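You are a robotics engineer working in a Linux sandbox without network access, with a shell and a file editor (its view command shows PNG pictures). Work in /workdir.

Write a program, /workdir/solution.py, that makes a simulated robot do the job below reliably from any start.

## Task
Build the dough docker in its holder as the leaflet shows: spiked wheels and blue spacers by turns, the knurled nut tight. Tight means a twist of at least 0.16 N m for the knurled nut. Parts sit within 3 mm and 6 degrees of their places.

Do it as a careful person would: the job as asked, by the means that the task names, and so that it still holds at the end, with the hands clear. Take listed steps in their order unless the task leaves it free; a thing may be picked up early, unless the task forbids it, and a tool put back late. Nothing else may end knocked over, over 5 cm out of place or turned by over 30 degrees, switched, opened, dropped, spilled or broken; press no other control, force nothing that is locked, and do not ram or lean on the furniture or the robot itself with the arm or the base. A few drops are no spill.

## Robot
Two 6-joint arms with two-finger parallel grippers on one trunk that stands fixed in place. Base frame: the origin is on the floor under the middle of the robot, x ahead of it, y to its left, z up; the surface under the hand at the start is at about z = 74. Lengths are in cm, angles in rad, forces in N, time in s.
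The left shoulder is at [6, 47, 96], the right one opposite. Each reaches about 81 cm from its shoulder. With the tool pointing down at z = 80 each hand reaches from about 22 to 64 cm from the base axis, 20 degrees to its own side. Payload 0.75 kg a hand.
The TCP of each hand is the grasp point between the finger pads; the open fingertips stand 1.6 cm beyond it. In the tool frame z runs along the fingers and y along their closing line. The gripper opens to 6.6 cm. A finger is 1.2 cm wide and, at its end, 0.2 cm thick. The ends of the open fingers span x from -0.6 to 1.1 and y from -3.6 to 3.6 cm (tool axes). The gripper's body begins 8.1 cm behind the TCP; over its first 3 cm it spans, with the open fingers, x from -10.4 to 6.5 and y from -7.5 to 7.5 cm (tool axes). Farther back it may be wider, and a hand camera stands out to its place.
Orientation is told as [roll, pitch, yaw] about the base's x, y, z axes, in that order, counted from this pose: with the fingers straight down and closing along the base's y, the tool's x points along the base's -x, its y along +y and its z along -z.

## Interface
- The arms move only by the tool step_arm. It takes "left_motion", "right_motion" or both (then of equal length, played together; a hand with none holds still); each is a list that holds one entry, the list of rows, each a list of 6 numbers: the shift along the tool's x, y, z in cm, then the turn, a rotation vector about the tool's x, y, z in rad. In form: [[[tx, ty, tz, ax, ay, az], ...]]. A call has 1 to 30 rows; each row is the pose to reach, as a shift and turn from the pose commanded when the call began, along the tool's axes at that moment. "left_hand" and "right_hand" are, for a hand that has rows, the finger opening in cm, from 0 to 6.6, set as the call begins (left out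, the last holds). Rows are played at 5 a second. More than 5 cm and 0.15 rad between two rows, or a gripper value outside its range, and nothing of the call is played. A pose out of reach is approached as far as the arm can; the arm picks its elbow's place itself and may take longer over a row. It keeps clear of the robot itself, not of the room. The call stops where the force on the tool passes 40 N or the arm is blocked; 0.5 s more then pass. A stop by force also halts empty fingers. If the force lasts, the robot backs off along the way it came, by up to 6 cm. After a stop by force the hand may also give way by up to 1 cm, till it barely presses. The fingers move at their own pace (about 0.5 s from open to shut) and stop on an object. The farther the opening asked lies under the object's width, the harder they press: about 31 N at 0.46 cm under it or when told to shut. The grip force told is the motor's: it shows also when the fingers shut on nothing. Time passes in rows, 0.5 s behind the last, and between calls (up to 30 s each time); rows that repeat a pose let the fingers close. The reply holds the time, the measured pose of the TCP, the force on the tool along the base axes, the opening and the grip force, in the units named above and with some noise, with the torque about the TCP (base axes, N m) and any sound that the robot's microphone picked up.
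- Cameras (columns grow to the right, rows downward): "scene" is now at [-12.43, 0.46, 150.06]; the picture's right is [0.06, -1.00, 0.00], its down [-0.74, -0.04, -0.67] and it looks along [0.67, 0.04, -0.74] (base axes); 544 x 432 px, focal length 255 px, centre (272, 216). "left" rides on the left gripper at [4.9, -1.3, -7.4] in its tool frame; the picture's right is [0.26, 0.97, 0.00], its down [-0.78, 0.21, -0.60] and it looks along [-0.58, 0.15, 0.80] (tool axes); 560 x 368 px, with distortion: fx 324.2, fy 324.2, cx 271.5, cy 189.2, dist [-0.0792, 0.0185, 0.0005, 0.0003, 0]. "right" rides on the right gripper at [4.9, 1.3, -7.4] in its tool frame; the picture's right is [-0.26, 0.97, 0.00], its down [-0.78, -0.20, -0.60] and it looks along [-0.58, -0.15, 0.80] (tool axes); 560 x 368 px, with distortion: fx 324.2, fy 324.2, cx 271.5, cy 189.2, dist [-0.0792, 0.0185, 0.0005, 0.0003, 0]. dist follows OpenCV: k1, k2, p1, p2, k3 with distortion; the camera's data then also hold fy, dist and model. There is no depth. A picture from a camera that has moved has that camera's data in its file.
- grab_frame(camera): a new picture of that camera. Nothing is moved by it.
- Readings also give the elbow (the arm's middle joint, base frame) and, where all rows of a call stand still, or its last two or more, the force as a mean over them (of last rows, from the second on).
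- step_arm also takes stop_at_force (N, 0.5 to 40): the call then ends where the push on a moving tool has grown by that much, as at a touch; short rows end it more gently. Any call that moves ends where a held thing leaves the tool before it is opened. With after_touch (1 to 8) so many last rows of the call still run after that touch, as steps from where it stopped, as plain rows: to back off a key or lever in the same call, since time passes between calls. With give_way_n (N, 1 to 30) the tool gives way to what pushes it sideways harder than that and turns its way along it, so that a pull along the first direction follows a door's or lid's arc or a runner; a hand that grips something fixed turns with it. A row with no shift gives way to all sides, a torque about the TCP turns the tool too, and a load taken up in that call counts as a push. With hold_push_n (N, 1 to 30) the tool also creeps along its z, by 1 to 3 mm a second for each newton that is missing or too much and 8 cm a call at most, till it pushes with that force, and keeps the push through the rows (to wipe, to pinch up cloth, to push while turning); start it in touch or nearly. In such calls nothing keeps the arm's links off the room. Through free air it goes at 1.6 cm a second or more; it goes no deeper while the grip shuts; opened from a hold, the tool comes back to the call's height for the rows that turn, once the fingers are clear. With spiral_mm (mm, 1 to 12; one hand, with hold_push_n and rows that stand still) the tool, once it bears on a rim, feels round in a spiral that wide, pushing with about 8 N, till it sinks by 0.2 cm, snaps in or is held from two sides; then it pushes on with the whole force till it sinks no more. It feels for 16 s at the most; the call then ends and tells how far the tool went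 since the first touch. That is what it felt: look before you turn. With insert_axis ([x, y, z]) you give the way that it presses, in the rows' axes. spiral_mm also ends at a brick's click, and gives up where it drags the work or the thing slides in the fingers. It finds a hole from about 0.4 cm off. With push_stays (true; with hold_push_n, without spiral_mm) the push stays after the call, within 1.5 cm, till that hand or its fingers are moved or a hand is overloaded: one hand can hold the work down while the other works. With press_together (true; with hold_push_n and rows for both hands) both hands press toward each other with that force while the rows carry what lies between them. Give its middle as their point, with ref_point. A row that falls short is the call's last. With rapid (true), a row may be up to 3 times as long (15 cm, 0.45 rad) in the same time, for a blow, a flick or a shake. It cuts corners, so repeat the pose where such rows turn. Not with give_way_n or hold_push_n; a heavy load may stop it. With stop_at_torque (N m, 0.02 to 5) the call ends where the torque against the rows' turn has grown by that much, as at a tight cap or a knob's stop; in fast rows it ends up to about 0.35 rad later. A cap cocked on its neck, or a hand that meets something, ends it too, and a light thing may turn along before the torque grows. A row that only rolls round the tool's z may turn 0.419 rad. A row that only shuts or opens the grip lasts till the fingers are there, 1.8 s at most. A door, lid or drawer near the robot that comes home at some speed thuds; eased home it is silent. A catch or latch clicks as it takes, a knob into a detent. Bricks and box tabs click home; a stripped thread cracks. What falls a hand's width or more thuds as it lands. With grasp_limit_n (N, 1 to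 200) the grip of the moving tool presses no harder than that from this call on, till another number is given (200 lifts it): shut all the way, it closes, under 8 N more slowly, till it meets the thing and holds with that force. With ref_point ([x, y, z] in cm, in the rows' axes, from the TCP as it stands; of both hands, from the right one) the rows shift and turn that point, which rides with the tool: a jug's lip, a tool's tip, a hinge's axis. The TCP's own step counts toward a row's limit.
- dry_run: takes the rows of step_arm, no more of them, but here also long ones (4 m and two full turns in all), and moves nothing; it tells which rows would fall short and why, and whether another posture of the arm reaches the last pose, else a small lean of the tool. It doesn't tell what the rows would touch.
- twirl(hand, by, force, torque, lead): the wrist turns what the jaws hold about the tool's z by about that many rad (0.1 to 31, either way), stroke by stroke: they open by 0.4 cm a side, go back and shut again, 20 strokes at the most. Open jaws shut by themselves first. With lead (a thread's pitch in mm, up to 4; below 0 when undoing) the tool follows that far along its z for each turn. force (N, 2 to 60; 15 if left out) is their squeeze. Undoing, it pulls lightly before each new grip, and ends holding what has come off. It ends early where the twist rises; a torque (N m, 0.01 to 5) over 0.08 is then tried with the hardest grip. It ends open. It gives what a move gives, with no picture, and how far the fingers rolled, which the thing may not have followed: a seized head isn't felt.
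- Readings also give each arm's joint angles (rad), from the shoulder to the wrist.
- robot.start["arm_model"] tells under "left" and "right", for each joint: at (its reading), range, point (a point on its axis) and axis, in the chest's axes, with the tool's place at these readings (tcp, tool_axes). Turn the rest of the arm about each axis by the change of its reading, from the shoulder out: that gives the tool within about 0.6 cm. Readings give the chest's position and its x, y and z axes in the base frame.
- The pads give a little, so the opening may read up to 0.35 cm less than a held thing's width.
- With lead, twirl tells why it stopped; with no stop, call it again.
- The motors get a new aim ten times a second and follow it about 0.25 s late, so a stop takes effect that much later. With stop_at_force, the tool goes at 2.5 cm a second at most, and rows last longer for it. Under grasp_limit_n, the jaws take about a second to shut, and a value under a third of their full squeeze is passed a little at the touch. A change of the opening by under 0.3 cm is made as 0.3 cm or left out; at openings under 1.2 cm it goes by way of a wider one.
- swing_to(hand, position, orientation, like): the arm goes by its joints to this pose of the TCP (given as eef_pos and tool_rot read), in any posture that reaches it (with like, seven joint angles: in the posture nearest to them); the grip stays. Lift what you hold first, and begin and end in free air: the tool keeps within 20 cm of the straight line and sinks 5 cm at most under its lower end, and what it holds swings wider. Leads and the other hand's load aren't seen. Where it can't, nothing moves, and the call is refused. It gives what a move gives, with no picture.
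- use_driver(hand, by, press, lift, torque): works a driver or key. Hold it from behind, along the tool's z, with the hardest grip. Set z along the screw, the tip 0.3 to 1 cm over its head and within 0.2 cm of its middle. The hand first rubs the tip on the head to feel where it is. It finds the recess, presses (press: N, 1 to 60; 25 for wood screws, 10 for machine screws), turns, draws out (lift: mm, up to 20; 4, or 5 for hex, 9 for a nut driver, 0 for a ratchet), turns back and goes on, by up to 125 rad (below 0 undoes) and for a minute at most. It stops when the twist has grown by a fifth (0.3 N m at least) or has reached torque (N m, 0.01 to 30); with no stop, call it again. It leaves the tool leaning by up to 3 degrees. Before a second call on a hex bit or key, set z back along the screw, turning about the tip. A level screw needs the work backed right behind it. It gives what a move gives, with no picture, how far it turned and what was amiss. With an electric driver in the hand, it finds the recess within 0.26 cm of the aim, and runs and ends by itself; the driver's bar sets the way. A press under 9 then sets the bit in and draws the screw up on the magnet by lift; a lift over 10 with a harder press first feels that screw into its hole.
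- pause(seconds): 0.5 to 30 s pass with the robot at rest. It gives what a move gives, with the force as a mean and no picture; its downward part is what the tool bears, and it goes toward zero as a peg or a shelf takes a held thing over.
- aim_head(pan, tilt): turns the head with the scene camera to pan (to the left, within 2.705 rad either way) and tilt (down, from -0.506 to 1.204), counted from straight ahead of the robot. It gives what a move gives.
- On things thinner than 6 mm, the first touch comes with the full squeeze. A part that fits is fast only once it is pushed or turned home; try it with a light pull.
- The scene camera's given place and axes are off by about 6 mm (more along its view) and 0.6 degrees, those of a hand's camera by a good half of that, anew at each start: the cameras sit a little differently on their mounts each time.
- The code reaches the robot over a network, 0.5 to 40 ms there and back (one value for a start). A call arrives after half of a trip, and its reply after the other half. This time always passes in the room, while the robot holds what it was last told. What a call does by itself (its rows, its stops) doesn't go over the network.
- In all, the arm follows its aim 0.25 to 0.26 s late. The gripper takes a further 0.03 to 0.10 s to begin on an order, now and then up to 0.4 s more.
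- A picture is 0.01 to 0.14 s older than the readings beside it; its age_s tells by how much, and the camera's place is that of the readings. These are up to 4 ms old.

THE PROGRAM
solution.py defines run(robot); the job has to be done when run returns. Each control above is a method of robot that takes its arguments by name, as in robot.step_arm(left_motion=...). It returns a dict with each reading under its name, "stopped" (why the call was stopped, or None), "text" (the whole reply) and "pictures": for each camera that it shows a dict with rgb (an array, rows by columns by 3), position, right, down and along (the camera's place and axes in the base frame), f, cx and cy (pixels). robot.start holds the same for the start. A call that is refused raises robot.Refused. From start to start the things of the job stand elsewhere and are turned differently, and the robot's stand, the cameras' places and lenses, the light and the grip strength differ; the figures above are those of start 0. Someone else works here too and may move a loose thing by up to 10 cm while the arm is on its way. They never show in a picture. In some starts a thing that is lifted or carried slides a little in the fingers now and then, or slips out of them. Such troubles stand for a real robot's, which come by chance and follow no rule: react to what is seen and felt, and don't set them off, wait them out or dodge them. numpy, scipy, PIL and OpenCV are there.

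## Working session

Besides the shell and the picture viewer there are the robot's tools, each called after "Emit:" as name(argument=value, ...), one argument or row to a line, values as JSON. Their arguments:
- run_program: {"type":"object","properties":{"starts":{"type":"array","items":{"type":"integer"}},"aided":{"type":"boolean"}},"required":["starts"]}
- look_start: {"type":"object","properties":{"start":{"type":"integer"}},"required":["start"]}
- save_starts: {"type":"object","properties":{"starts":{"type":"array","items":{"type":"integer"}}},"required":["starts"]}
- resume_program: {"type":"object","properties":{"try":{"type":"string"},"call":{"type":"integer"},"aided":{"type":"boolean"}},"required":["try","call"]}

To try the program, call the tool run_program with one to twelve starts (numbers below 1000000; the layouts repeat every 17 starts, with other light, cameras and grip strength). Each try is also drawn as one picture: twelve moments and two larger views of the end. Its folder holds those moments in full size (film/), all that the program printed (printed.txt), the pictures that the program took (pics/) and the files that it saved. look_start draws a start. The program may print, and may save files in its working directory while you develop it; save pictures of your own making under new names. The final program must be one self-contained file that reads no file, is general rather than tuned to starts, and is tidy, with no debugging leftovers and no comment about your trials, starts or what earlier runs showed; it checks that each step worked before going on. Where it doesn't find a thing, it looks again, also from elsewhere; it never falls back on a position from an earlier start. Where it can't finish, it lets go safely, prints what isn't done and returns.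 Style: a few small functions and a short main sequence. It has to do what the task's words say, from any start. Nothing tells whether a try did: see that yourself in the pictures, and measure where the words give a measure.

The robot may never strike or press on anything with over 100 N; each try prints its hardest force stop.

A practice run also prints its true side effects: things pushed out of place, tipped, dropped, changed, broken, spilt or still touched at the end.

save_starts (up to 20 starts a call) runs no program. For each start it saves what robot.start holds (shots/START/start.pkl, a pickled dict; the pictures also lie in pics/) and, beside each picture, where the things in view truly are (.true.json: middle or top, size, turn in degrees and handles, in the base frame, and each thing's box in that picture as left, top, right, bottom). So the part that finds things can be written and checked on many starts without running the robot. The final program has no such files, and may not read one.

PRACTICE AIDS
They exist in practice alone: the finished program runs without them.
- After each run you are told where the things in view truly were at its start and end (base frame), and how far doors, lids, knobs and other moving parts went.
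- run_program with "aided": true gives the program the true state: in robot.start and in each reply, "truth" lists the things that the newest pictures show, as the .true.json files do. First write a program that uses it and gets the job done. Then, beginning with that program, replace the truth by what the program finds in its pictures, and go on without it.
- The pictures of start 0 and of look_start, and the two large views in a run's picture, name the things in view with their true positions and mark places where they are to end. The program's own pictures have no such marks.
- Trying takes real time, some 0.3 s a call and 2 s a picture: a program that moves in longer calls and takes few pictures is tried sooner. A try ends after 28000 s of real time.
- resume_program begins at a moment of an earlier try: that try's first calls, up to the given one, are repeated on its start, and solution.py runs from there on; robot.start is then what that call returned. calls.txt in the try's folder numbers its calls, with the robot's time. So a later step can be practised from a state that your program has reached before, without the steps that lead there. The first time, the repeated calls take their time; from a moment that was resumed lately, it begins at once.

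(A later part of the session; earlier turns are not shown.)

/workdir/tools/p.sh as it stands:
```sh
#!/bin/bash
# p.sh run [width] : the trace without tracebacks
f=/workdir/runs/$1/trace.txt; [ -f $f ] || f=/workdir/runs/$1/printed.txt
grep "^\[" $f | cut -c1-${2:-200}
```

Emit:
run_program(
  starts=[5,34,35,39,40,44,36,46,50,38,42,43],
  aided=true,
)

```text
start 5: the program ran to its end; ended at 813 s after 523 calls; force stops 0; side effects: none; picture: runs/043_start5/film.png
truly, at the start (base frame, cm): docker holder middle [46.2, -6.5, 79.4], turned -94.0 degrees; docker frame middle [34.9, -34.2, 75.3], turned -77.0 degrees; spiked wheel middle [28.6, 10.9, 74.7], turned 150.0 degrees; spiked wheel middle [29.4, 25.1, 74.7], turned -179.0 degrees; wheel spacer middle [36.8, 5.7, 74.5], turned -6.0 degrees; spiked wheel middle [39.9, 12.9, 74.7], turned -126.0 degrees; wheel spacer middle [27.8, -10.3, 74.5], turned -98.0 degrees; spiked wheel middle [34.3, 37.4, 74.7], turned 162.0 degrees; wheel spacer middle [37.3, -14.1, 74.5], turned -16.0 degrees; spiked wheel middle [47.4, 23.8, 74.7], turned 103.0 degrees; knurled nut middle [36.4, -1.4, 74.7], turned 136.0 degrees; leaflet middle [66.4, -7.1, 87.3], turned -99.0 degrees
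truly, at the end (base frame, cm): docker holder middle [43.1, -1.9, 79.4], turned -81.0 degrees; docker frame middle [43.4, -3.3, 83.2], turned -81.0 degrees; spiked wheel middle [41.9, 5.5, 84.0], turned -135.0 degrees; spiked wheel middle [41.9, 5.5, 88.8], turned 90.0 degrees; spiked wheel middle [41.9, 5.5, 81.7], turned -152.0 degrees; spiked wheel middle [41.9, 5.5, 86.4], turned 29.0 degrees; spiked wheel middle [41.9, 5.5, 79.3], turned 60.0 degrees; knurled nut middle [41.9, 5.5, 90.5], turned 171.0 degrees
setbacks 1

start 34: the program ran to its end; ended at 701 s after 490 calls; force stops 0; side effects: none; picture: runs/043_start34/film.png
truly, at the start (base frame, cm): docker holder middle [58.9, 4.6, 79.4], turned -112.0 degrees; docker frame middle [56.0, -24.2, 75.3], turned -124.0 degrees; spiked wheel middle [42.8, 28.7, 74.7], turned -82.0 degrees; wheel spacer middle [41.4, 11.1, 74.5], turned 54.0 degrees; spiked wheel middle [35.3, 38.9, 74.7], turned -109.0 degrees; wheel spacer middle [40.9, 6.9, 74.5], turned -101.0 degrees; spiked wheel middle [54.8, 30.5, 74.7], turned -125.0 degrees; wheel spacer middle [44.9, -8.0, 74.5], turned 65.0 degrees; spiked wheel middle [65.5, 37.5, 74.7], turned -98.0 degrees; wheel spacer middle [41.0, -3.9, 74.5], turned 90.0 degrees; spiked wheel middle [65.6, 25.5, 74.7], turned 64.0 degrees; knurled nut middle [39.5, -8.5, 74.7], turned 46.0 degrees
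truly, at the end (base frame, cm): docker holder middle [50.2, 10.6, 79.4], turned -75.0 degrees; docker frame middle [50.6, 9.2, 83.2], turned -75.0 degrees; spiked wheel middle [48.3, 17.9, 81.7], turned -98.0 degrees; spiked wheel middle [48.3, 17.9, 84.0], turned 150.0 degrees; spiked wheel middle [48.3, 17.9, 88.8], turned -136.0 degrees; spiked wheel middle [48.3, 17.9, 79.3], turned -105.0 degrees; spiked wheel middle [48.3, 17.9, 86.4], turned 75.0 degrees; knurled nut middle [48.3, 17.9, 90.5], turned 93.0 degrees
setbacks 0

start 35: the program ran to its end; ended at 820 s after 544 calls; force stops 0; side effects: none; picture: runs/043_start35/film.png
truly, at the start (base frame, cm): docker holder middle [38.9, -4.6, 79.4], turned 100.0 degrees; docker frame middle [34.9, -36.1, 75.3], turned -81.0 degrees; spiked wheel middle [22.4, 12.4, 74.7], turned -29.0 degrees; spiked wheel middle [22.5, 23.7, 74.7], turned 83.0 degrees; spiked wheel middle [35.1, 15.6, 74.7], turned 93.0 degrees; spiked wheel middle [44.0, 35.1, 74.7], turned 46.0 degrees; spiked wheel middle [44.9, 17.5, 74.7], turned 101.0 degrees; knurled nut middle [24.8, -20.4, 74.7], turned -111.0 degrees; leaflet middle [68.6, 8.0, 87.3], turned -97.0 degrees
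truly, at the end (base frame, cm): docker holder middle [35.9, 10.3, 79.4], turned 101.0 degrees; docker frame middle [35.6, 11.7, 83.2], turned 101.0 degrees; spiked wheel middle [37.3, 3.0, 86.4], turned 14.0 degrees; spiked wheel middle [37.3, 3.0, 88.8], turned 135.0 degrees; spiked wheel middle [37.3, 2.9, 84.0], turned 134.0 degrees; spiked wheel middle [37.3, 2.9, 81.7], turned 45.0 degrees; spiked wheel middle [37.3, 2.9, 79.3], turned 135.0 degrees; knurled nut middle [37.3, 2.9, 90.5], turned 131.0 degrees
setbacks 0

start 39: the program ran to its end; ended at 868 s after 618 calls; force stops 0; side effects: none; picture: runs/043_start39/film.png
truly, at the start (base frame, cm): docker holder middle [46.2, -6.5, 79.4], turned -94.0 degrees; docker frame middle [34.9, -34.2, 75.3], turned -77.0 degrees; spiked wheel middle [28.6, 10.9, 74.7], turned 150.0 degrees; spiked wheel middle [29.4, 25.1, 74.7], turned -179.0 degrees; wheel spacer middle [36.8, 5.7, 74.5], turned -6.0 degrees; spiked wheel middle [39.9, 12.9, 74.7], turned -126.0 degrees; spiked wheel middle [34.3, 37.4, 74.7], turned 162.0 degrees; wheel spacer middle [37.3, -14.1, 74.5], turned -16.0 degrees; spiked wheel middle [47.4, 23.8, 74.7], turned 103.0 degrees; knurled nut middle [36.4, -1.4, 74.7], turned 136.0 degrees; leaflet middle [66.4, -7.1, 87.3], turned -99.0 degrees
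truly, at the end (base frame, cm): docker holder middle [45.4, 4.2, 79.4], turned -93.0 degrees; docker frame middle [45.4, 2.7, 83.2], turned -94.0 degrees; spiked wheel middle [46.0, 11.7, 81.7], turned -167.0 degrees; spiked wheel middle [46.2, 11.7, 84.1], turned 103.0 degrees; spiked wheel middle [46.4, 11.6, 88.8], turned -95.0 degrees; spiked wheel middle [46.3, 11.6, 86.4], turned 42.0 degrees; spiked wheel middle [45.9, 11.7, 79.3], turned 116.0 degrees; knurled nut middle [46.4, 11.6, 90.5], turned 150.0 degrees
setbacks 1

start 40: the program ran to its end; ended at 237 s after 110 calls; force stops 0; side effects: none; picture: runs/043_start40/film.png
truly, at the start (base frame, cm): docker holder middle [59.5, -5.9, 79.4], turned -100.0 degrees; docker frame middle [60.1, -34.6, 75.3], turned -102.0 degrees; spiked wheel middle [39.1, 17.2, 74.7], turned -89.0 degrees; wheel spacer middle [41.3, 3.1, 74.5], turned 60.0 degrees; spiked wheel middle [37.5, 32.7, 74.7], turned 141.0 degrees; spiked wheel middle [54.7, 17.2, 74.7], turned 155.0 degrees; wheel spacer middle [48.2, -9.3, 74.5], turned -115.0 degrees; spiked wheel middle [50.1, 28.8, 74.7], turned -74.0 degrees; wheel spacer middle [39.3, -14.3, 74.5], turned -162.0 degrees; spiked wheel middle [67.6, 22.2, 74.7], turned -90.0 degrees; knurled nut middle [39.3, -21.2, 74.7], turned 120.0 degrees
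truly, at the end (base frame, cm): docker holder middle [64.5, -8.5, 79.4], turned -100.0 degrees; docker frame middle [60.1, -34.6, 75.3], turned -102.0 degrees; spiked wheel middle [39.1, 17.2, 74.7], turned -89.0 degrees; wheel spacer middle [33.3, 0.7, 74.5], turned 63.0 degrees; spiked wheel middle [37.5, 32.7, 74.7], turned 141.0 degrees; wheel spacer middle [35.9, -5.5, 74.5], turned -36.0 degrees; spiked wheel middle [54.7, 17.2, 74.7], turned 155.0 degrees; wheel spacer middle [47.7, -20.5, 74.5], turned -116.0 degrees; spiked wheel middle [50.1, 28.8, 74.7], turned -74.0 degrees; wheel spacer middle [39.3, -14.3, 74.5], turned -162.0 degrees; spiked wheel middle [67.6, 22.2, 74.7], turned -90.0 degrees; knurled nut middle [39.3, -21.2, 74.7], turned 120.0 degrees; leaflet middle [83.6, -9.7, 87.3], turned -95.0 degrees
ERROR Unfinished()
setbacks 7

start 44: the program ran to its end; ended at 858 s after 532 calls; force stops 0; side effects: none; picture: runs/043_start44/film.png
truly, at the start (base frame, cm): docker holder middle [47.6, -9.7, 79.4], turned 71.0 degrees; docker frame middle [40.6, -38.4, 75.3], turned -90.0 degrees; spiked wheel middle [25.3, 13.8, 74.7], turned -105.0 degrees; wheel spacer middle [28.0, -10.1, 74.5], turned -92.0 degrees; spiked wheel middle [34.6, 23.4, 74.7], turned -113.0 degrees; wheel spacer middle [34.1, -9.5, 74.5], turned -86.0 degrees; spiked wheel middle [39.6, 12.9, 74.7], turned -141.0 degrees; wheel spacer middle [35.7, -21.2, 74.5], turned -123.0 degrees; spiked wheel middle [45.0, 26.6, 74.7], turned 120.0 degrees; wheel spacer middle [26.8, -18.9, 74.5], turned 52.0 degrees; spiked wheel middle [53.1, 13.0, 74.7], turned -168.0 degrees; knurled nut middle [24.2, -30.7, 74.7], turned -90.0 degrees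; leaflet middle [73.4, -11.8, 87.3], turned -77.0 degrees
truly, at the end (base frame, cm): docker holder middle [37.5, 3.0, 79.4], turned -1.0 degrees; docker frame middle [39.0, 3.0, 83.2], turned 0.0 degrees; spiked wheel middle [22.8, 3.1, 74.9], turned 81.0 degrees; spiked wheel middle [30.1, 3.0, 81.7], turned -180.0 degrees; wheel spacer middle [30.1, 3.0, 87.6], turned -21.0 degrees; spiked wheel middle [30.1, 3.1, 86.4], turned 180.0 degrees; wheel spacer middle [30.1, 3.1, 80.5], turned -38.0 degrees; spiked wheel middle [30.0, 3.0, 84.1], turned 65.0 degrees; spiked wheel middle [30.1, 3.0, 79.3], turned 165.0 degrees; knurled nut middle [24.2, -30.7, 74.7], turned -90.0 degrees
ERROR Unfinished()
setbacks 9

start 36: the program ran to its end; ended at 850 s after 557 calls; force stops 0; side effects: none; picture: runs/043_start36/film.png
truly, at the start (base frame, cm): docker holder middle [38.0, 1.0, 79.4], turned -90.0 degrees; docker frame middle [38.9, -25.7, 75.3], turned -72.0 degrees; spiked wheel middle [22.1, 18.2, 74.7], turned -170.0 degrees; spiked wheel middle [22.9, 39.4, 74.7], turned 151.0 degrees; spiked wheel middle [35.4, 20.7, 74.7], turned 63.0 degrees; wheel spacer middle [24.6, -0.4, 74.5], turned 15.0 degrees; spiked wheel middle [53.1, 35.1, 74.7], turned -101.0 degrees; wheel spacer middle [23.5, 4.6, 74.5], turned -17.0 degrees; spiked wheel middle [48.3, 15.5, 74.7], turned -60.0 degrees; leaflet middle [66.0, 4.4, 87.3], turned -98.0 degrees
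truly, at the end (base frame, cm): docker holder middle [38.0, 1.0, 79.4], turned -90.0 degrees; docker frame middle [38.1, -0.5, 83.2], turned -91.0 degrees; spiked wheel middle [38.5, 8.5, 86.4], turned 29.0 degrees; spiked wheel middle [38.2, 8.5, 81.7], turned 13.0 degrees; spiked wheel middle [38.4, 8.5, 84.1], turned 58.0 degrees; spiked wheel middle [38.1, 8.5, 79.3], turned -152.0 degrees; spiked wheel middle [38.6, 8.4, 88.8], turned 163.0 degrees; knurled nut middle [38.6, 8.4, 90.5], turned -16.0 degrees
setbacks 5

start 46: the program ran to its end; ended at 833 s after 538 calls; force stops 0; side effects: none; picture: runs/043_start46/film.png
truly, at the start (base frame, cm): docker holder middle [51.4, -6.5, 79.4], turned -90.0 degrees; docker frame middle [48.6, -35.1, 75.3], turned -85.0 degrees; spiked wheel middle [33.7, 15.6, 74.7], turned -175.0 degrees; spiked wheel middle [37.4, 23.6, 74.7], turned -93.0 degrees; wheel spacer middle [34.9, 3.6, 74.5], turned 86.0 degrees; spiked wheel middle [42.2, 13.8, 74.7], turned 53.0 degrees; wheel spacer middle [41.5, -14.9, 74.5], turned 104.0 degrees; spiked wheel middle [45.9, 32.7, 74.7], turned 69.0 degrees; wheel spacer middle [29.4, -2.0, 74.5], turned 39.0 degrees; spiked wheel middle [55.7, 16.2, 74.7], turned 128.0 degrees; knurled nut middle [30.8, -25.3, 74.7], turned -118.0 degrees
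truly, at the end (base frame, cm): docker holder middle [43.4, -1.0, 79.4], turned -60.0 degrees; docker frame middle [44.1, -2.2, 83.2], turned -60.0 degrees; spiked wheel middle [39.7, 5.6, 88.8], turned -107.0 degrees; spiked wheel middle [39.7, 5.6, 86.4], turned -150.0 degrees; spiked wheel middle [39.7, 5.6, 81.7], turned 75.0 degrees; spiked wheel middle [39.7, 5.6, 84.0], turned 75.0 degrees; spiked wheel middle [39.7, 5.6, 79.3], turned 105.0 degrees; knurled nut middle [39.7, 5.6, 90.5], turned -156.0 degrees
setbacks 1

start 50: the program ran to its end; ended at 823 s after 543 calls; force stops 0; side effects: none; picture: runs/043_start50/film.png
truly, at the start (base frame, cm): docker holder middle [50.1, -10.2, 79.4], turned -77.0 degrees; docker frame middle [55.2, -38.3, 75.3], turned -107.0 degrees; spiked wheel middle [34.8, 12.3, 74.7], turned 96.0 degrees; spiked wheel middle [29.9, 32.6, 74.7], turned -96.0 degrees; wheel spacer middle [38.8, -8.9, 74.5], turned 100.0 degrees; spiked wheel middle [42.7, 10.8, 74.7], turned -6.0 degrees; wheel spacer middle [38.5, -18.9, 74.5], turned 132.0 degrees; spiked wheel middle [39.2, 21.3, 74.7], turned 164.0 degrees; spiked wheel middle [54.2, 10.2, 74.7], turned 112.0 degrees; knurled nut middle [34.1, -12.9, 74.7], turned 149.0 degrees
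truly, at the end (base frame, cm): docker holder middle [43.9, -0.7, 79.4], turned -63.0 degrees; docker frame middle [44.5, -2.0, 83.2], turned -63.0 degrees; spiked wheel middle [40.5, 6.0, 86.4], turned 30.0 degrees; spiked wheel middle [40.4, 6.1, 81.7], turned -15.0 degrees; spiked wheel middle [40.5, 6.0, 88.8], turned 43.0 degrees; spiked wheel middle [40.4, 6.0, 84.0], turned 91.0 degrees; spiked wheel middle [40.4, 6.0, 79.3], turned 90.0 degrees; knurled nut middle [40.4, 6.0, 90.5], turned 111.0 degrees
setbacks 3

start 38: the program ran to its end; ended at 716 s after 465 calls; force stops 0; side effects: none; picture: runs/043_start38/film.png
truly, at the start (base frame, cm): docker holder middle [56.6, 2.1, 79.4], turned -104.0 degrees; docker frame middle [55.0, -29.3, 75.3], turned -118.0 degrees; spiked wheel middle [44.8, 24.2, 74.7], turned 177.0 degrees; wheel spacer middle [36.8, 7.9, 74.5], turned 20.0 degrees; spiked wheel middle [43.9, 32.0, 74.7], turned -91.0 degrees; wheel spacer middle [35.2, 1.0, 74.5], turned -151.0 degrees; spiked wheel middle [52.4, 21.7, 74.7], turned 12.0 degrees; wheel spacer middle [53.2, -14.0, 74.5], turned -4.0 degrees; spiked wheel middle [53.5, 39.1, 74.7], turned 63.0 degrees; wheel spacer middle [44.1, -5.2, 74.5], turned 159.0 degrees; spiked wheel middle [62.8, 27.3, 74.7], turned -16.0 degrees; knurled nut middle [42.4, -10.8, 74.7], turned 154.0 degrees
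truly, at the end (base frame, cm): docker holder middle [47.9, 3.3, 79.4], turned -65.0 degrees; docker frame middle [48.4, 2.0, 83.2], turned -65.0 degrees; spiked wheel middle [44.6, 10.1, 84.0], turned -180.0 degrees; spiked wheel middle [44.7, 10.1, 86.4], turned -134.0 degrees; spiked wheel middle [44.7, 10.1, 88.8], turned 0.0 degrees; spiked wheel middle [44.6, 10.1, 81.7], turned 61.0 degrees; spiked wheel middle [44.6, 10.2, 79.3], turned -30.0 degrees; knurled nut middle [44.6, 10.2, 90.5], turned -169.0 degrees
setbacks 0

start 42: the program ran to its end; ended at 746 s after 482 calls; force stops 0; side effects: none; picture: runs/043_start42/film.png
truly, at the start (base frame, cm): docker holder middle [42.4, -10.3, 79.4], turned -93.0 degrees; docker frame middle [41.5, -38.5, 75.3], turned -71.0 degrees; spiked wheel middle [23.7, 13.0, 74.7], turned 166.0 degrees; wheel spacer middle [30.1, -8.5, 74.5], turned 92.0 degrees; spiked wheel middle [34.9, 25.2, 74.7], turned 168.0 degrees; wheel spacer middle [31.6, -1.1, 74.5], turned -77.0 degrees; spiked wheel middle [35.9, 13.7, 74.7], turned -57.0 degrees; spiked wheel middle [43.7, 22.9, 74.7], turned -105.0 degrees; wheel spacer middle [25.3, -10.6, 74.5], turned -37.0 degrees; spiked wheel middle [44.9, 10.7, 74.7], turned 174.0 degrees; knurled nut middle [21.6, -30.7, 74.7], turned -92.0 degrees; leaflet middle [65.9, -1.1, 87.3], turned -108.0 degrees
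truly, at the end (base frame, cm): docker holder middle [39.9, -2.4, 79.4], turned -78.0 degrees; docker frame middle [40.2, -3.8, 83.2], turned -78.0 degrees; spiked wheel middle [38.4, 4.9, 84.0], turned -45.0 degrees; spiked wheel middle [38.4, 4.9, 81.7], turned 91.0 degrees; spiked wheel middle [38.4, 4.9, 86.4], turned -44.0 degrees; spiked wheel middle [38.4, 4.9, 88.8], turned -149.0 degrees; spiked wheel middle [38.4, 4.9, 79.3], turned 151.0 degrees; knurled nut middle [38.4, 4.9, 90.5], turned 131.0 degrees
setbacks 0

start 43: the program ran to its end; ended at 714 s after 481 calls; force stops 0; side effects: none; picture: runs/043_start43/film.png
truly, at the start (base frame, cm): docker holder middle [51.4, 3.2, 79.4], turned -2.0 degrees; docker frame middle [55.9, -19.3, 75.3], turned -89.0 degrees; spiked wheel middle [32.2, 20.4, 74.7], turned 97.0 degrees; wheel spacer middle [27.9, 0.5, 74.5], turned -89.0 degrees; spiked wheel middle [35.1, 34.5, 74.7], turned 156.0 degrees; wheel spacer middle [30.4, 8.5, 74.5], turned -74.0 degrees; spiked wheel middle [44.5, 16.0, 74.7], turned -104.0 degrees; wheel spacer middle [34.1, 0.1, 74.5], turned -3.0 degrees; spiked wheel middle [53.2, 27.4, 74.7], turned 12.0 degrees; wheel spacer middle [44.5, -7.2, 74.5], turned -81.0 degrees; spiked wheel middle [53.8, 14.8, 74.7], turned 61.0 degrees; knurled nut middle [41.2, -16.8, 74.7], turned 7.0 degrees
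truly, at the end (base frame, cm): docker holder middle [49.0, 6.8, 79.4], turned -15.0 degrees; docker frame middle [50.3, 6.4, 83.2], turned -16.0 degrees; spiked wheel middle [41.7, 8.9, 84.0], turned 44.0 degrees; spiked wheel middle [41.7, 8.9, 81.7], turned 58.0 degrees; spiked wheel middle [41.6, 8.8, 86.4], turned -107.0 degrees; spiked wheel middle [41.7, 8.8, 79.3], turned -15.0 degrees; spiked wheel middle [41.7, 8.8, 88.8], turned 43.0 degrees; knurled nut middle [41.7, 8.8, 90.5], turned 87.0 degrees
setbacks 0
```

```bash
cd /workdir; for s in 5 39 40 44 36 46 50; do echo "--- $s"; tools/p.sh 043_start$s 230 | grep -E "SETBACK|!!" | grep -v "twist\|torque"; done; echo; tools/p.sh 043_start40 230
```

```text
--- 5
[32 77s]   !! step_arm stopped in row 11 (left hand): the held thing left the tool; the commanded pose is now the measured one []
[70 144s]   !! step_arm stopped in row 10 (left hand): the held thing left the tool; the commanded pose is now the measured one []
[175 312s] SETBACK the wheel is not where it was @ attempt>thread_part>fetch>pick>measure
--- 39
[35 83s]   !! step_arm stopped in row 3 (left hand): the held thing left the tool; the commanded pose is now the measured one []
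[53 116s]   !! step_arm stopped in row 2 (left hand): the held thing left the tool; the commanded pose is now the measured one []
[243 379s]   !! step_arm stopped in row 5 (left hand): the held thing left the tool; the commanded pose is now the measured one []
[244 380s] SETBACK something slipped out of the left hand @ attempt>thread_part>fetch>pick>slide>follow>play
--- 40
[86 157s] SETBACK no way to grip the holder @ attempt>set_frame>bring_holder>pull
[90 170s] SETBACK no way to grip the holder @ attempt>set_frame>bring_holder>pull
[94 184s] SETBACK no way to grip the holder @ attempt>set_frame>bring_holder>pull
[98 197s] SETBACK no way to grip the holder @ attempt>set_frame>bring_holder>pull
[102 209s] SETBACK no way to grip the holder @ attempt>set_frame>bring_holder>pull
[106 224s] SETBACK no way to grip the holder @ attempt>set_frame>bring_holder>pull
[110 237s] SETBACK no way to grip the holder @ attempt>set_frame>bring_holder>pull
--- 44
[214 358s]   !! step_arm stopped in row 13 (right hand): the held thing left the tool; the commanded pose is now the measured one []
[215 360s] SETBACK something slipped out of the right hand @ attempt>thread_part>guide_down>slip_on>aim_at_tip>sight_tip>travel>follow>play
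[350 546s] SETBACK the spacer is not where it was @ attempt>thread_part>fetch>pick>measure
[454 693s]   !! step_arm stopped in row 12 (left hand): the held thing left the tool; the commanded pose is now the measured one []
[455 695s] SETBACK something slipped out of the left hand @ attempt>thread_part>guide_down>slip_on>aim_at_tip>sight_tip>travel>follow>play
[476 732s]   !! step_arm stopped in row 4 (right hand): the held thing left the tool; the commanded pose is now the measured one []
[477 733s] SETBACK something slipped out of the right hand @ attempt>thread_part>guide_down>slip_on>slide>follow>play
[492 768s] SETBACK no part is to be had that is needed now @ attempt>thread_part>fetch>move_part
[502 792s] SETBACK no part is to be had that is needed now @ attempt>thread_part>fetch>move_part
[512 814s] SETBACK no part is to be had that is needed now @ attempt>thread_part>fetch>move_part
[522 836s] SETBACK no part is to be had that is needed now @ attempt>thread_part>fetch>move_part
[532 858s] SETBACK no part is to be had that is needed now @ attempt>thread_part>fetch>move_part
--- 36
[85 144s]   !! step_arm stopped in row 6 (left hand): the held thing left the tool; the commanded pose is now the measured one []
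[86 146s] SETBACK something slipped out of the left hand @ attempt>thread_part>guide_down>slip_on>aim_at_tip>sight_tip>travel>follow>play
[172 269s]   !! step_arm stopped in row 4 (left hand): the held thing left the tool; the commanded pose is now the measured one []
[173 271s] SETBACK something slipped out of the left hand @ attempt>thread_part>guide_down>slip_on>slide>follow>play
[295 437s]   !! step_arm stopped in row 5 (left hand): the held thing left the tool; the commanded pose is now the measured one []
[296 438s] SETBACK something slipped out of the left hand @ attempt>thread_part>fetch>pick>slide>follow>play
[424 610s]   !! step_arm None ["left hand out of reach, approached as far as the arm can: row 1 (row 1: the arm would meet the robot's body; short by 0.5 cm and 0.0 rad)"]
[425 610s]   !! step_arm None ["left hand out of reach, approached as far as the arm can: row 1 (row 1: the arm would meet the robot's body; short by 0.9 cm and 0.0 rad)"]
[428 615s] SETBACK the fingers did not get hold @ attempt>fit_nut>seat>seat_nut>fetch>pick>take>shut_on
[448 648s] SETBACK the nut is not to be seen in the hand @ attempt>fit_nut>seat>seat_nut>slip_on>aim_at_tip
--- 46
[429 638s] SETBACK the nut is not where it was @ attempt>fit_nut>seat>seat_nut>fetch>pick>measure
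--- 50
[176 307s] SETBACK the spacer is not where it was @ attempt>thread_part>fetch>pick>measure
[414 609s] SETBACK no part is to be had that is needed now @ attempt>fit_nut>seat>seat_nut>fetch>move_part
[418 620s] SETBACK no part is to be had that is needed now @ attempt>fit_nut>seat>seat_nut>fetch>move_part

[6 6s]   locate_holder [59.01 -4.82] -99.5 true ([59.5, -5.9, 79.4], -100.0, 0)
[8 13s]   learn_from_holder True {4: 0.95}
[11 24s]   learn_from_holder False {4: 1.0}
[13 26s]   learn_from_holder False {4: 1.0}
[15 31s]   locate_holder [64.34 -7.78] -99.3 true ([64.5, -8.5, 79.4], -100.0, 0)
[17 34s]   learn_from_holder True {4: 0.86}
[19 41s]   learn_from_holder True {4: 0.87}
[19 41s]   calibrate left [64.5  -7.76] -99.5 true ([64.5, -8.5, 79.4], -100.0, 0)
[22 53s]   learn_from_holder True {4: 0.89}
[25 64s]   learn_from_holder True {4: 0.8}
[27 66s]   learn_from_holder True {4: 1.0}
[27 66s]   calibrate right [64.62 -7.74] -99.4 true ([64.5, -8.5, 79.4], -100.0, 0)
[27 66s]   search True {'wheel': 5, 'nut': 1, 'frame': 1, 'spacer': 4}
[27 66s] == mark find the things
[27 66s]   plan_pull [-24.   8.   0.] [('spacer', array([47.86, -1.24])), ('spacer', array([41.34,  3.51])), ('spacer', array([48.32, -8.76]))]
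[29 73s]   measure right lean 0.31 spacer 0 {2: 1.0} [48.18 -8.87 73.93] moved 0.2 true ([48.2, -9.3, 74.5], -115.0, 0)
[36 80s]   land [ 0.08  0.13 -0.07] [2.0, 2.6, -0.5] [(0.39, 0.7), (0.13, 1.6), (-0.01, 5.8), (-0.01, 7.1)]
[37 82s]   shut_on 2.0 1.88 21.2
[44 91s]   land [-0.04  0.05 -0.28] [3.1, 0.4, -1.5] [(0.78, 1.2), (0.4, 0.6), (0.1, 1.4), (0.0, 3.2)]
[46 94s]   put_down [ 47.85 -20.07]
[46 94s]   plan_pull [-24.   8.   0.] [('spacer', array([47.86, -1.24])), ('spacer', array([41.34,  3.51]))]
[49 104s]   measure left lean -0.29 spacer 0 {2: 1.0, 14: 0.5, 8: 0.39} [41.31  3.65 73.82] moved 0.0 true ([41.3, 3.1, 74.5], 60.0, 0)
[55 111s]   land [0.21 0.01 0.08] [0.6, 1.1, 0.5] [(1.61, 0.8), (-0.01, 0.7), (-0.05, 3.9), (-0.06, 7.2)]
[56 113s]   shut_on 2.0 1.82 17.1
[64 123s]   land [ 0.22  0.1  -0.25] [0.9, -2.0, -1.4] [(0.69, 1.3), (0.31, 1.1), (0.01, 3.0), (0.0, 5.1)]
[66 126s]   put_down [33.06  0.97]
[66 126s]   plan_pull [-24.   8.   0.] [('spacer', array([47.86, -1.24]))]
[69 135s]   measure right lean -0.29 spacer 0 {2: 0.95, 14: 0.74} [47.89 -1.09 73.87] moved 0.0 true ([47.8, -1.7, 74.5], -17.0, 0)
[75 142s]   land [-0.13 -0.01  0.01] [3.1, 3.2, -0.3] [(1.47, 1.1), (0.27, 1.4), (0.03, 2.7), (0.04, 1.9)]
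[76 144s]   shut_on 2.0 1.81 16.8
[84 154s]   land [ 0.03 -0.02 -0.17] [1.0, 1.5, -1.5] [(0.35, 0.8), (0.18, 0.9), (-0.01, 3.9), (0.01, 7.9)]
[86 157s]   put_down [36.16 -5.06]
[86 157s]   plan_pull [-24.   8.   0.] []
[86 157s] pull [-8.    2.67  0.  ] [64.62 -7.74] -99.4 true ([64.5, -8.5, 79.4], -100.0, 0)
[86 157s] SETBACK no way to grip the holder @ attempt>set_frame>bring_holder>pull
[88 163s]   locate_holder [64.57 -7.72] -99.4 true ([64.5, -8.5, 79.4], -100.0, 0)
[90 170s]   learn_from_holder True {4: 0.89}
[90 170s]   calibrate right [64.58 -7.81] -99.3 true ([64.5, -8.5, 79.4], -100.0, 0)
[90 170s]   search True {'wheel': 5, 'spacer': 4, 'nut': 1, 'frame': 1}
[90 170s]   plan_pull [-24.   8.   0.] []
[90 170s] pull [-8.    2.67  0.  ] [64.58 -7.81] -99.3 true ([64.5, -8.5, 79.4], -100.0, 0)
[90 170s] SETBACK no way to grip the holder @ attempt>set_frame>bring_holder>pull
[92 178s]   locate_holder [64.6  -7.74] -99.3 true ([64.5, -8.5, 79.4], -100.0, 0)
[94 184s]   learn_from_holder True {4: 1.0}
[94 184s]   calibrate right [64.73 -7.61] -99.3 true ([64.5, -8.5, 79.4], -100.0, 0)
[94 184s]   search True {'wheel': 5, 'spacer': 4, 'nut': 1, 'frame': 1}
[94 184s]   plan_pull [-26.   6.   0.] []
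[94 184s] pull [-8.67  2.    0.  ] [64.73 -7.61] -99.3 true ([64.5, -8.5, 79.4], -100.0, 0)
[94 184s] SETBACK no way to grip the holder @ attempt>set_frame>bring_holder>pull
[96 193s]   locate_holder [64.66 -7.66] -99.2 true ([64.5, -8.5, 79.4], -100.0, 0)
[98 197s]   learn_from_holder True {4: 0.74}
[98 197s]   calibrate right [64.77 -7.73] -99.2 true ([64.5, -8.5, 79.4], -100.0, 0)
[98 197s]   search True {'wheel': 5, 'spacer': 4, 'nut': 1, 'frame': 1}
[98 197s]   plan_pull [-26.   6.   0.] []
[98 197s] pull [-8.67  2.    0.  ] [64.77 -7.73] -99.2 true ([64.5, -8.5, 79.4], -100.0, 0)
[98 197s] SETBACK no way to grip the holder @ attempt>set_frame>bring_holder>pull
[100 203s]   locate_holder [64.68 -7.69] -99.2 true ([64.5, -8.5, 79.4], -100.0, 0)
[102 209s]   learn_from_holder True {4: 1.0}
[102 209s]   calibrate right [64.64 -7.82] -99.2 true ([64.5, -8.5, 79.4], -100.0, 0)
[102 209s]   search True {'wheel': 5, 'nut': 1, 'spacer': 4, 'frame': 1}
[102 209s]   plan_pull [-24.   8.   0.] []
[102 209s] pull [-8.    2.67  0.  ] [64.64 -7.82] -99.2 true ([64.5, -8.5, 79.4], -100.0, 0)
[102 209s] SETBACK no way to grip the holder @ attempt>set_frame>bring_holder>pull
[104 218s]   locate_holder [64.7  -7.71] -99.2 true ([64.5, -8.5, 79.4], -100.0, 0)
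[106 224s]   learn_from_holder True {4: 0.98}
[106 224s]   calibrate right [64.63 -7.78] -99.2 true ([64.5, -8.5, 79.4], -100.0, 0)
[106 224s]   search True {'wheel': 5, 'nut': 1, 'spacer': 4, 'frame': 1}
[106 224s]   plan_pull [-26.   6.   0.] []
[106 224s] pull [-8.67  2.    0.  ] [64.63 -7.78] -99.2 true ([64.5, -8.5, 79.4], -100.0, 0)
[106 224s] SETBACK no way to grip the holder @ attempt>set_frame>bring_holder>pull
[108 233s]   locate_holder [64.69 -7.74] -99.1 true ([64.5, -8.5, 79.4], -100.0, 0)
[110 237s]   learn_from_holder True {4: 0.85}
[110 237s]   calibrate right [64.64 -7.9 ] -99.2 true ([64.5, -8.5, 79.4], -100.0, 0)
[110 237s]   search True {'wheel': 5, 'nut': 1, 'spacer': 4, 'frame': 1}
[110 237s]   plan_pull [-24.   8.   0.] []
[110 237s] pull [-8.    2.67  0.  ] [64.64 -7.9 ] -99.2 true ([64.5, -8.5, 79.4], -100.0, 0)
[110 237s] SETBACK no way to grip the holder @ attempt>set_frame>bring_holder>pull
[110 237s] end; real 339 cpu 57
```

```bash
cd /workdir; for s in 36 44 39; do echo "--- $s"; tools/p.sh 043_start$s 200 | grep -B4 -E "left the tool" | grep -E "shut_on|left the tool|measure|pull"; done; echo; tools/p.sh 043_start44 230 | sed -n '12,45p'; tools/p.sh 043_start44 230 | tail -62 | head -30
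```

```text
--- 36
[75 132s]   measure left lean 0.46 wheel 0 {14: 1.0, 2: 0} [48.9  15.71 73.69] moved 0.2 true ([48.3, 15.5, 74.7], -60.0, 0)
[83 141s]   shut_on 5.6 5.38 25.8
[85 144s]   !! step_arm stopped in row 6 (left hand): the held thing left the tool; the commanded pose is now the measured one []
[166 260s]   shut_on 5.6 5.36 29.0
[172 269s]   !! step_arm stopped in row 4 (left hand): the held thing left the tool; the commanded pose is now the measured one []
[286 426s]   measure left lean 0.46 wheel 0 {14: 1.0} [40.89 17.05 73.76] moved 0.1 true ([40.3, 16.8, 74.7], 46.0, 180)
[294 435s]   shut_on 5.6 5.34 25.4
[295 437s]   !! step_arm stopped in row 5 (left hand): the held thing left the tool; the commanded pose is now the measured one []
--- 44
[205 346s]   measure right lean 0.45 spacer 0 {2: 0.93} [ 30.12 -25.71  73.98] moved 0.2 true ([30.1, -25.7, 74.5], -111.0, 0)
[212 354s]   shut_on 2.0 1.76 30.9
[214 358s]   !! step_arm stopped in row 13 (right hand): the held thing left the tool; the commanded pose is now the measured one []
[445 681s]   measure left lean 0.44 wheel 0 {14: 0.99, 2: 0.08} [25.25 13.67 73.73] moved 0.5 true ([25.3, 13.8, 74.7], -105.0, 0)
[452 689s]   shut_on 5.6 5.36 30.6
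[454 693s]   !! step_arm stopped in row 12 (left hand): the held thing left the tool; the commanded pose is now the measured one []
[470 724s]   shut_on 5.6 5.3 24.2
[476 732s]   !! step_arm stopped in row 4 (right hand): the held thing left the tool; the commanded pose is now the measured one []
--- 39
[20 50s]   plan_pull [ 2. 12.  0.] []
[20 50s] pull [1. 6. 0.] [45.9  -6.13] -92.9 true ([46.2, -6.5, 79.4], -94.0, 0)
[31 74s]   shut_on 3.6 3.51 21.0
[35 83s]   !! step_arm stopped in row 3 (left hand): the held thing left the tool; the commanded pose is now the measured one []
[41 95s]   plan_pull [0. 6. 0.] []
[41 95s] pull [0. 6. 0.] [46.15 -0.39] -98.2 true ([46.5, -0.8, 79.4], -99.0, 0)
[51 112s]   shut_on 3.6 3.55 21.1
[53 116s]   !! step_arm stopped in row 2 (left hand): the held thing left the tool; the commanded pose is now the measured one []
[235 369s]   measure left lean 0.45 wheel 0 {14: 0.93} [33.24 37.52 73.96] moved 1.1 true ([34.3, 37.4, 74.7], 162.0, 0)
[242 377s]   shut_on 5.6 5.35 20.4
[243 379s]   !! step_arm stopped in row 5 (left hand): the held thing left the tool; the commanded pose is now the measured one []

[21 51s]   plan_pull [-16.  14.   0.] [('wheel', array([38.95, 12.54])), ('spacer', array([ 28.32, -10.18])), ('spacer', array([34.37, -9.57]))]
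[23 57s]   measure right lean -0.3 spacer 0 {2: 0.96, 14: 0.33, 8: 0.44} [ 28.04 -10.16  74.  ] moved 0.3 true ([28.0, -10.1, 74.5], -92.0, 0)
[29 64s]   land [0.13 0.05 0.16] [1.1, 2.9, -1.0] [(1.35, 0.7), (0.23, 1.1), (0.0, 7.3), (0.0, 8.8)]
[30 67s]   shut_on 2.0 1.78 31.7
[36 75s]   land [-0.01  0.15 -0.01] [0.5, 1.3, 1.6] [(5.47, -1.3), (0.34, -0.3), (0.07, 1.8), (0.0, 7.4)]
[38 78s]   put_down [ 30.01 -25.83]
[38 78s]   plan_pull [-16.  14.   0.] [('wheel', array([38.95, 12.54])), ('spacer', array([34.37, -9.57]))]
[40 82s]   measure right lean -0.3 spacer 0 {2: 1.0, 14: 0.28, 8: 0.42} [34.25 -9.54 74.03] moved 0.0 true ([34.1, -9.5, 74.5], -86.0, 0)
[46 89s]   land [-0.05 -0.06  0.17] [0.8, 3.2, -0.7] [(1.36, 0.8), (0.18, 0.7), (0.0, 4.6), (-0.01, 11.5)]
[47 91s]   shut_on 2.0 1.87 31.5
[53 100s]   land [-0.   -0.    0.13] [1.9, 0.7, -1.3] [(4.99, 0.2), (0.42, 0.8), (-0.01, 2.2), (-0.01, 3.8)]
[55 103s]   put_down [ 54.13 -28.86]
[55 103s]   plan_pull [-16.  14.   0.] [('wheel', array([38.95, 12.54]))]
[58 111s]   measure left lean -0.29 wheel 0 {14: 0.98, 2: 0.68, 8: 0.71} [39.47 13.   73.86] moved 0.7 true ([39.6, 12.9, 74.7], -141.0, 0)
[64 118s]   land [ 0.19 -0.07  0.05] [-0.8, 1.6, 0.5] [(1.73, 1.4), (0.03, 1.1), (-0.13, 5.3), (-0.14, 10.8)]
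[65 120s]   shut_on 5.6 5.33 30.9
[72 130s]   land [-0.1  -0.52 -0.1 ] [2.4, -1.5, -0.7] [(0.47, 2.1), (-0.01, 1.1), (-0.02, 5.2), (-0.04, 8.8)]
[74 133s]   put_down [53.69 27.46]
[74 133s]   plan_pull [-16.  14.   0.] []
[74 133s] pull [-5.33  4.67  0.  ] [47.75 -9.67] 71.5 true ([47.6, -9.7, 79.4], 71.0, 0)
[84 146s]   land [ 0.11 -0.03 -0.15] [0.5, 0.3, -1.1] [(0.46, 0.8), (0.18, 1.1), (0.0, 4.5), (0.0, 7.8)]
[85 148s]   shut_on 3.6 3.58 32.0
[92 161s]   locate_holder [43.99 -6.5 ] 50.2 true ([43.7, -6.6, 79.4], 50.0, 0)
[94 166s]   learn_from_holder True {4: 0.89}
[94 166s]   calibrate right [43.81 -6.46] 50.7 true ([43.7, -6.6, 79.4], 50.0, 0)
[94 166s]   pull [43.81 -6.46] 50.7 true ([43.7, -6.6, 79.4], 50.0, 0)
[94 166s]   plan_pull [-10.  16.   0.] []
[94 166s] pull [-5.  8.  0.] [43.81 -6.46] 50.7 true ([43.7, -6.6, 79.4], 50.0, 0)
[103 181s]   land [ 0.05  0.01 -0.23] [1.3, 2.3, 0.0] [(0.21, 0.8), (0.18, 1.1), (0.0, 3.3), (-0.01, 9.6)]
[104 182s]   shut_on 3.6 3.53 31.7
[110 196s]   locate_holder [40.61 -1.59] 25.0 true ([40.3, -1.6, 79.4], 25.0, 0)
[112 201s]   learn_from_holder True {4: 1.0}
[112 201s]   calibrate right [40.5  -1.45] 25.2 true ([40.3, -1.6, 79.4], 25.0, 0)
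[112 201s]   pull [40.5  -1.45] 25.2 true ([40.3, -1.6, 79.4], 25.0, 0)
[436 665s]   way_upright 0.16 0.14
[437 666s]     sink 0.4 [0.02 0.14 0.4 ] [0.8, 0.1, 2.1] 
[438 668s]     sink 0.5 [-0.03  0.05  0.5 ] [-0.2, 1.0, 1.0] 
[442 672s]   tops_stack True ([30.1, 3.1, 87.6], -21.0, 0) ([39.0, 3.0, 83.2], 0.0, 0)
[442 672s] == mark put on spacer 4
[445 681s]   measure left lean 0.44 wheel 0 {14: 0.99, 2: 0.08} [25.25 13.67 73.73] moved 0.5 true ([25.3, 13.8, 74.7], -105.0, 0)
[451 687s]   land [-0.01  0.1  -0.07] [1.3, 1.3, 1.4] [(1.53, 1.7), (0.36, 1.1), (0.0, 1.5), (-0.01, 8.8)]
[452 689s]   shut_on 5.6 5.36 30.6
[454 693s]   !! step_arm stopped in row 12 (left hand): the held thing left the tool; the commanded pose is now the measured one []
[455 695s] SETBACK something slipped out of the left hand @ attempt>thread_part>guide_down>slip_on>aim_at_tip>sight_tip>travel>follow>play
[457 698s]   locate_holder [37.63  2.81] -0.1 true ([37.5, 3.0, 79.4], -1.0, 0)
[459 703s]   learn_from_holder True {13: 0.84}
[459 703s]   calibrate left [37.62  2.77] -0.3 true ([37.5, 3.0, 79.4], -1.0, 0)
[459 703s]   search True {'wheel': 1, 'nut': 1}
[462 713s]   measure right lean 0.43 wheel 0 {14: 1.0, 2: 0.24} [46.8  -4.33 74.38] moved 0.0 true ([46.5, -4.4, 74.9], 91.0, 12)
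[469 722s]   land [ 0.11 -0.03 -0.19] [4.3, 2.9, -1.8] [(0.53, 2.0), (0.28, 1.0), (-0.01, 1.4), (-0.01, 3.8)]
[470 724s]   shut_on 5.6 5.3 24.2
[475 729s]   find_tip [30.33  2.98 91.31] off [0.21 0.17 0.11] score 0.59
[475 729s]   aim_at_tip right 0.25 {14: 0.85} [0.   0.05 1.62] ([25.7, 1.6, 95.5], 74.0, 2) ([39.0, 3.0, 83.2], 0.0, 0)
[476 732s]   !! step_arm stopped in row 4 (right hand): the held thing left the tool; the commanded pose is now the measured one []
[477 733s] SETBACK something slipped out of the right hand @ attempt>thread_part>guide_down>slip_on>slide>follow>play
[479 737s]   locate_holder [37.66  2.81] -0.1 true ([37.5, 3.0, 79.4], -1.0, 0)
[481 742s]   learn_from_holder False {13: 0.86}
[483 745s]   learn_from_holder False {13: 0.91}
[485 750s]   locate_holder [37.63  2.81] -0.1 true ([37.5, 3.0, 79.4], -1.0, 0)
[487 756s]   learn_from_holder True {13: 0.88}
[487 756s]   calibrate left [37.67  2.83] -0.2 true ([37.5, 3.0, 79.4], -1.0, 0)
[492 768s]   search True {'nut': 1, 'wheel': 1}
[492 768s] SETBACK no part is to be had that is needed now @ attempt>thread_part>fetch>move_part
[494 773s]   locate_holder [37.63  2.81] -0.1 true ([37.5, 3.0, 79.4], -1.0, 0)
```

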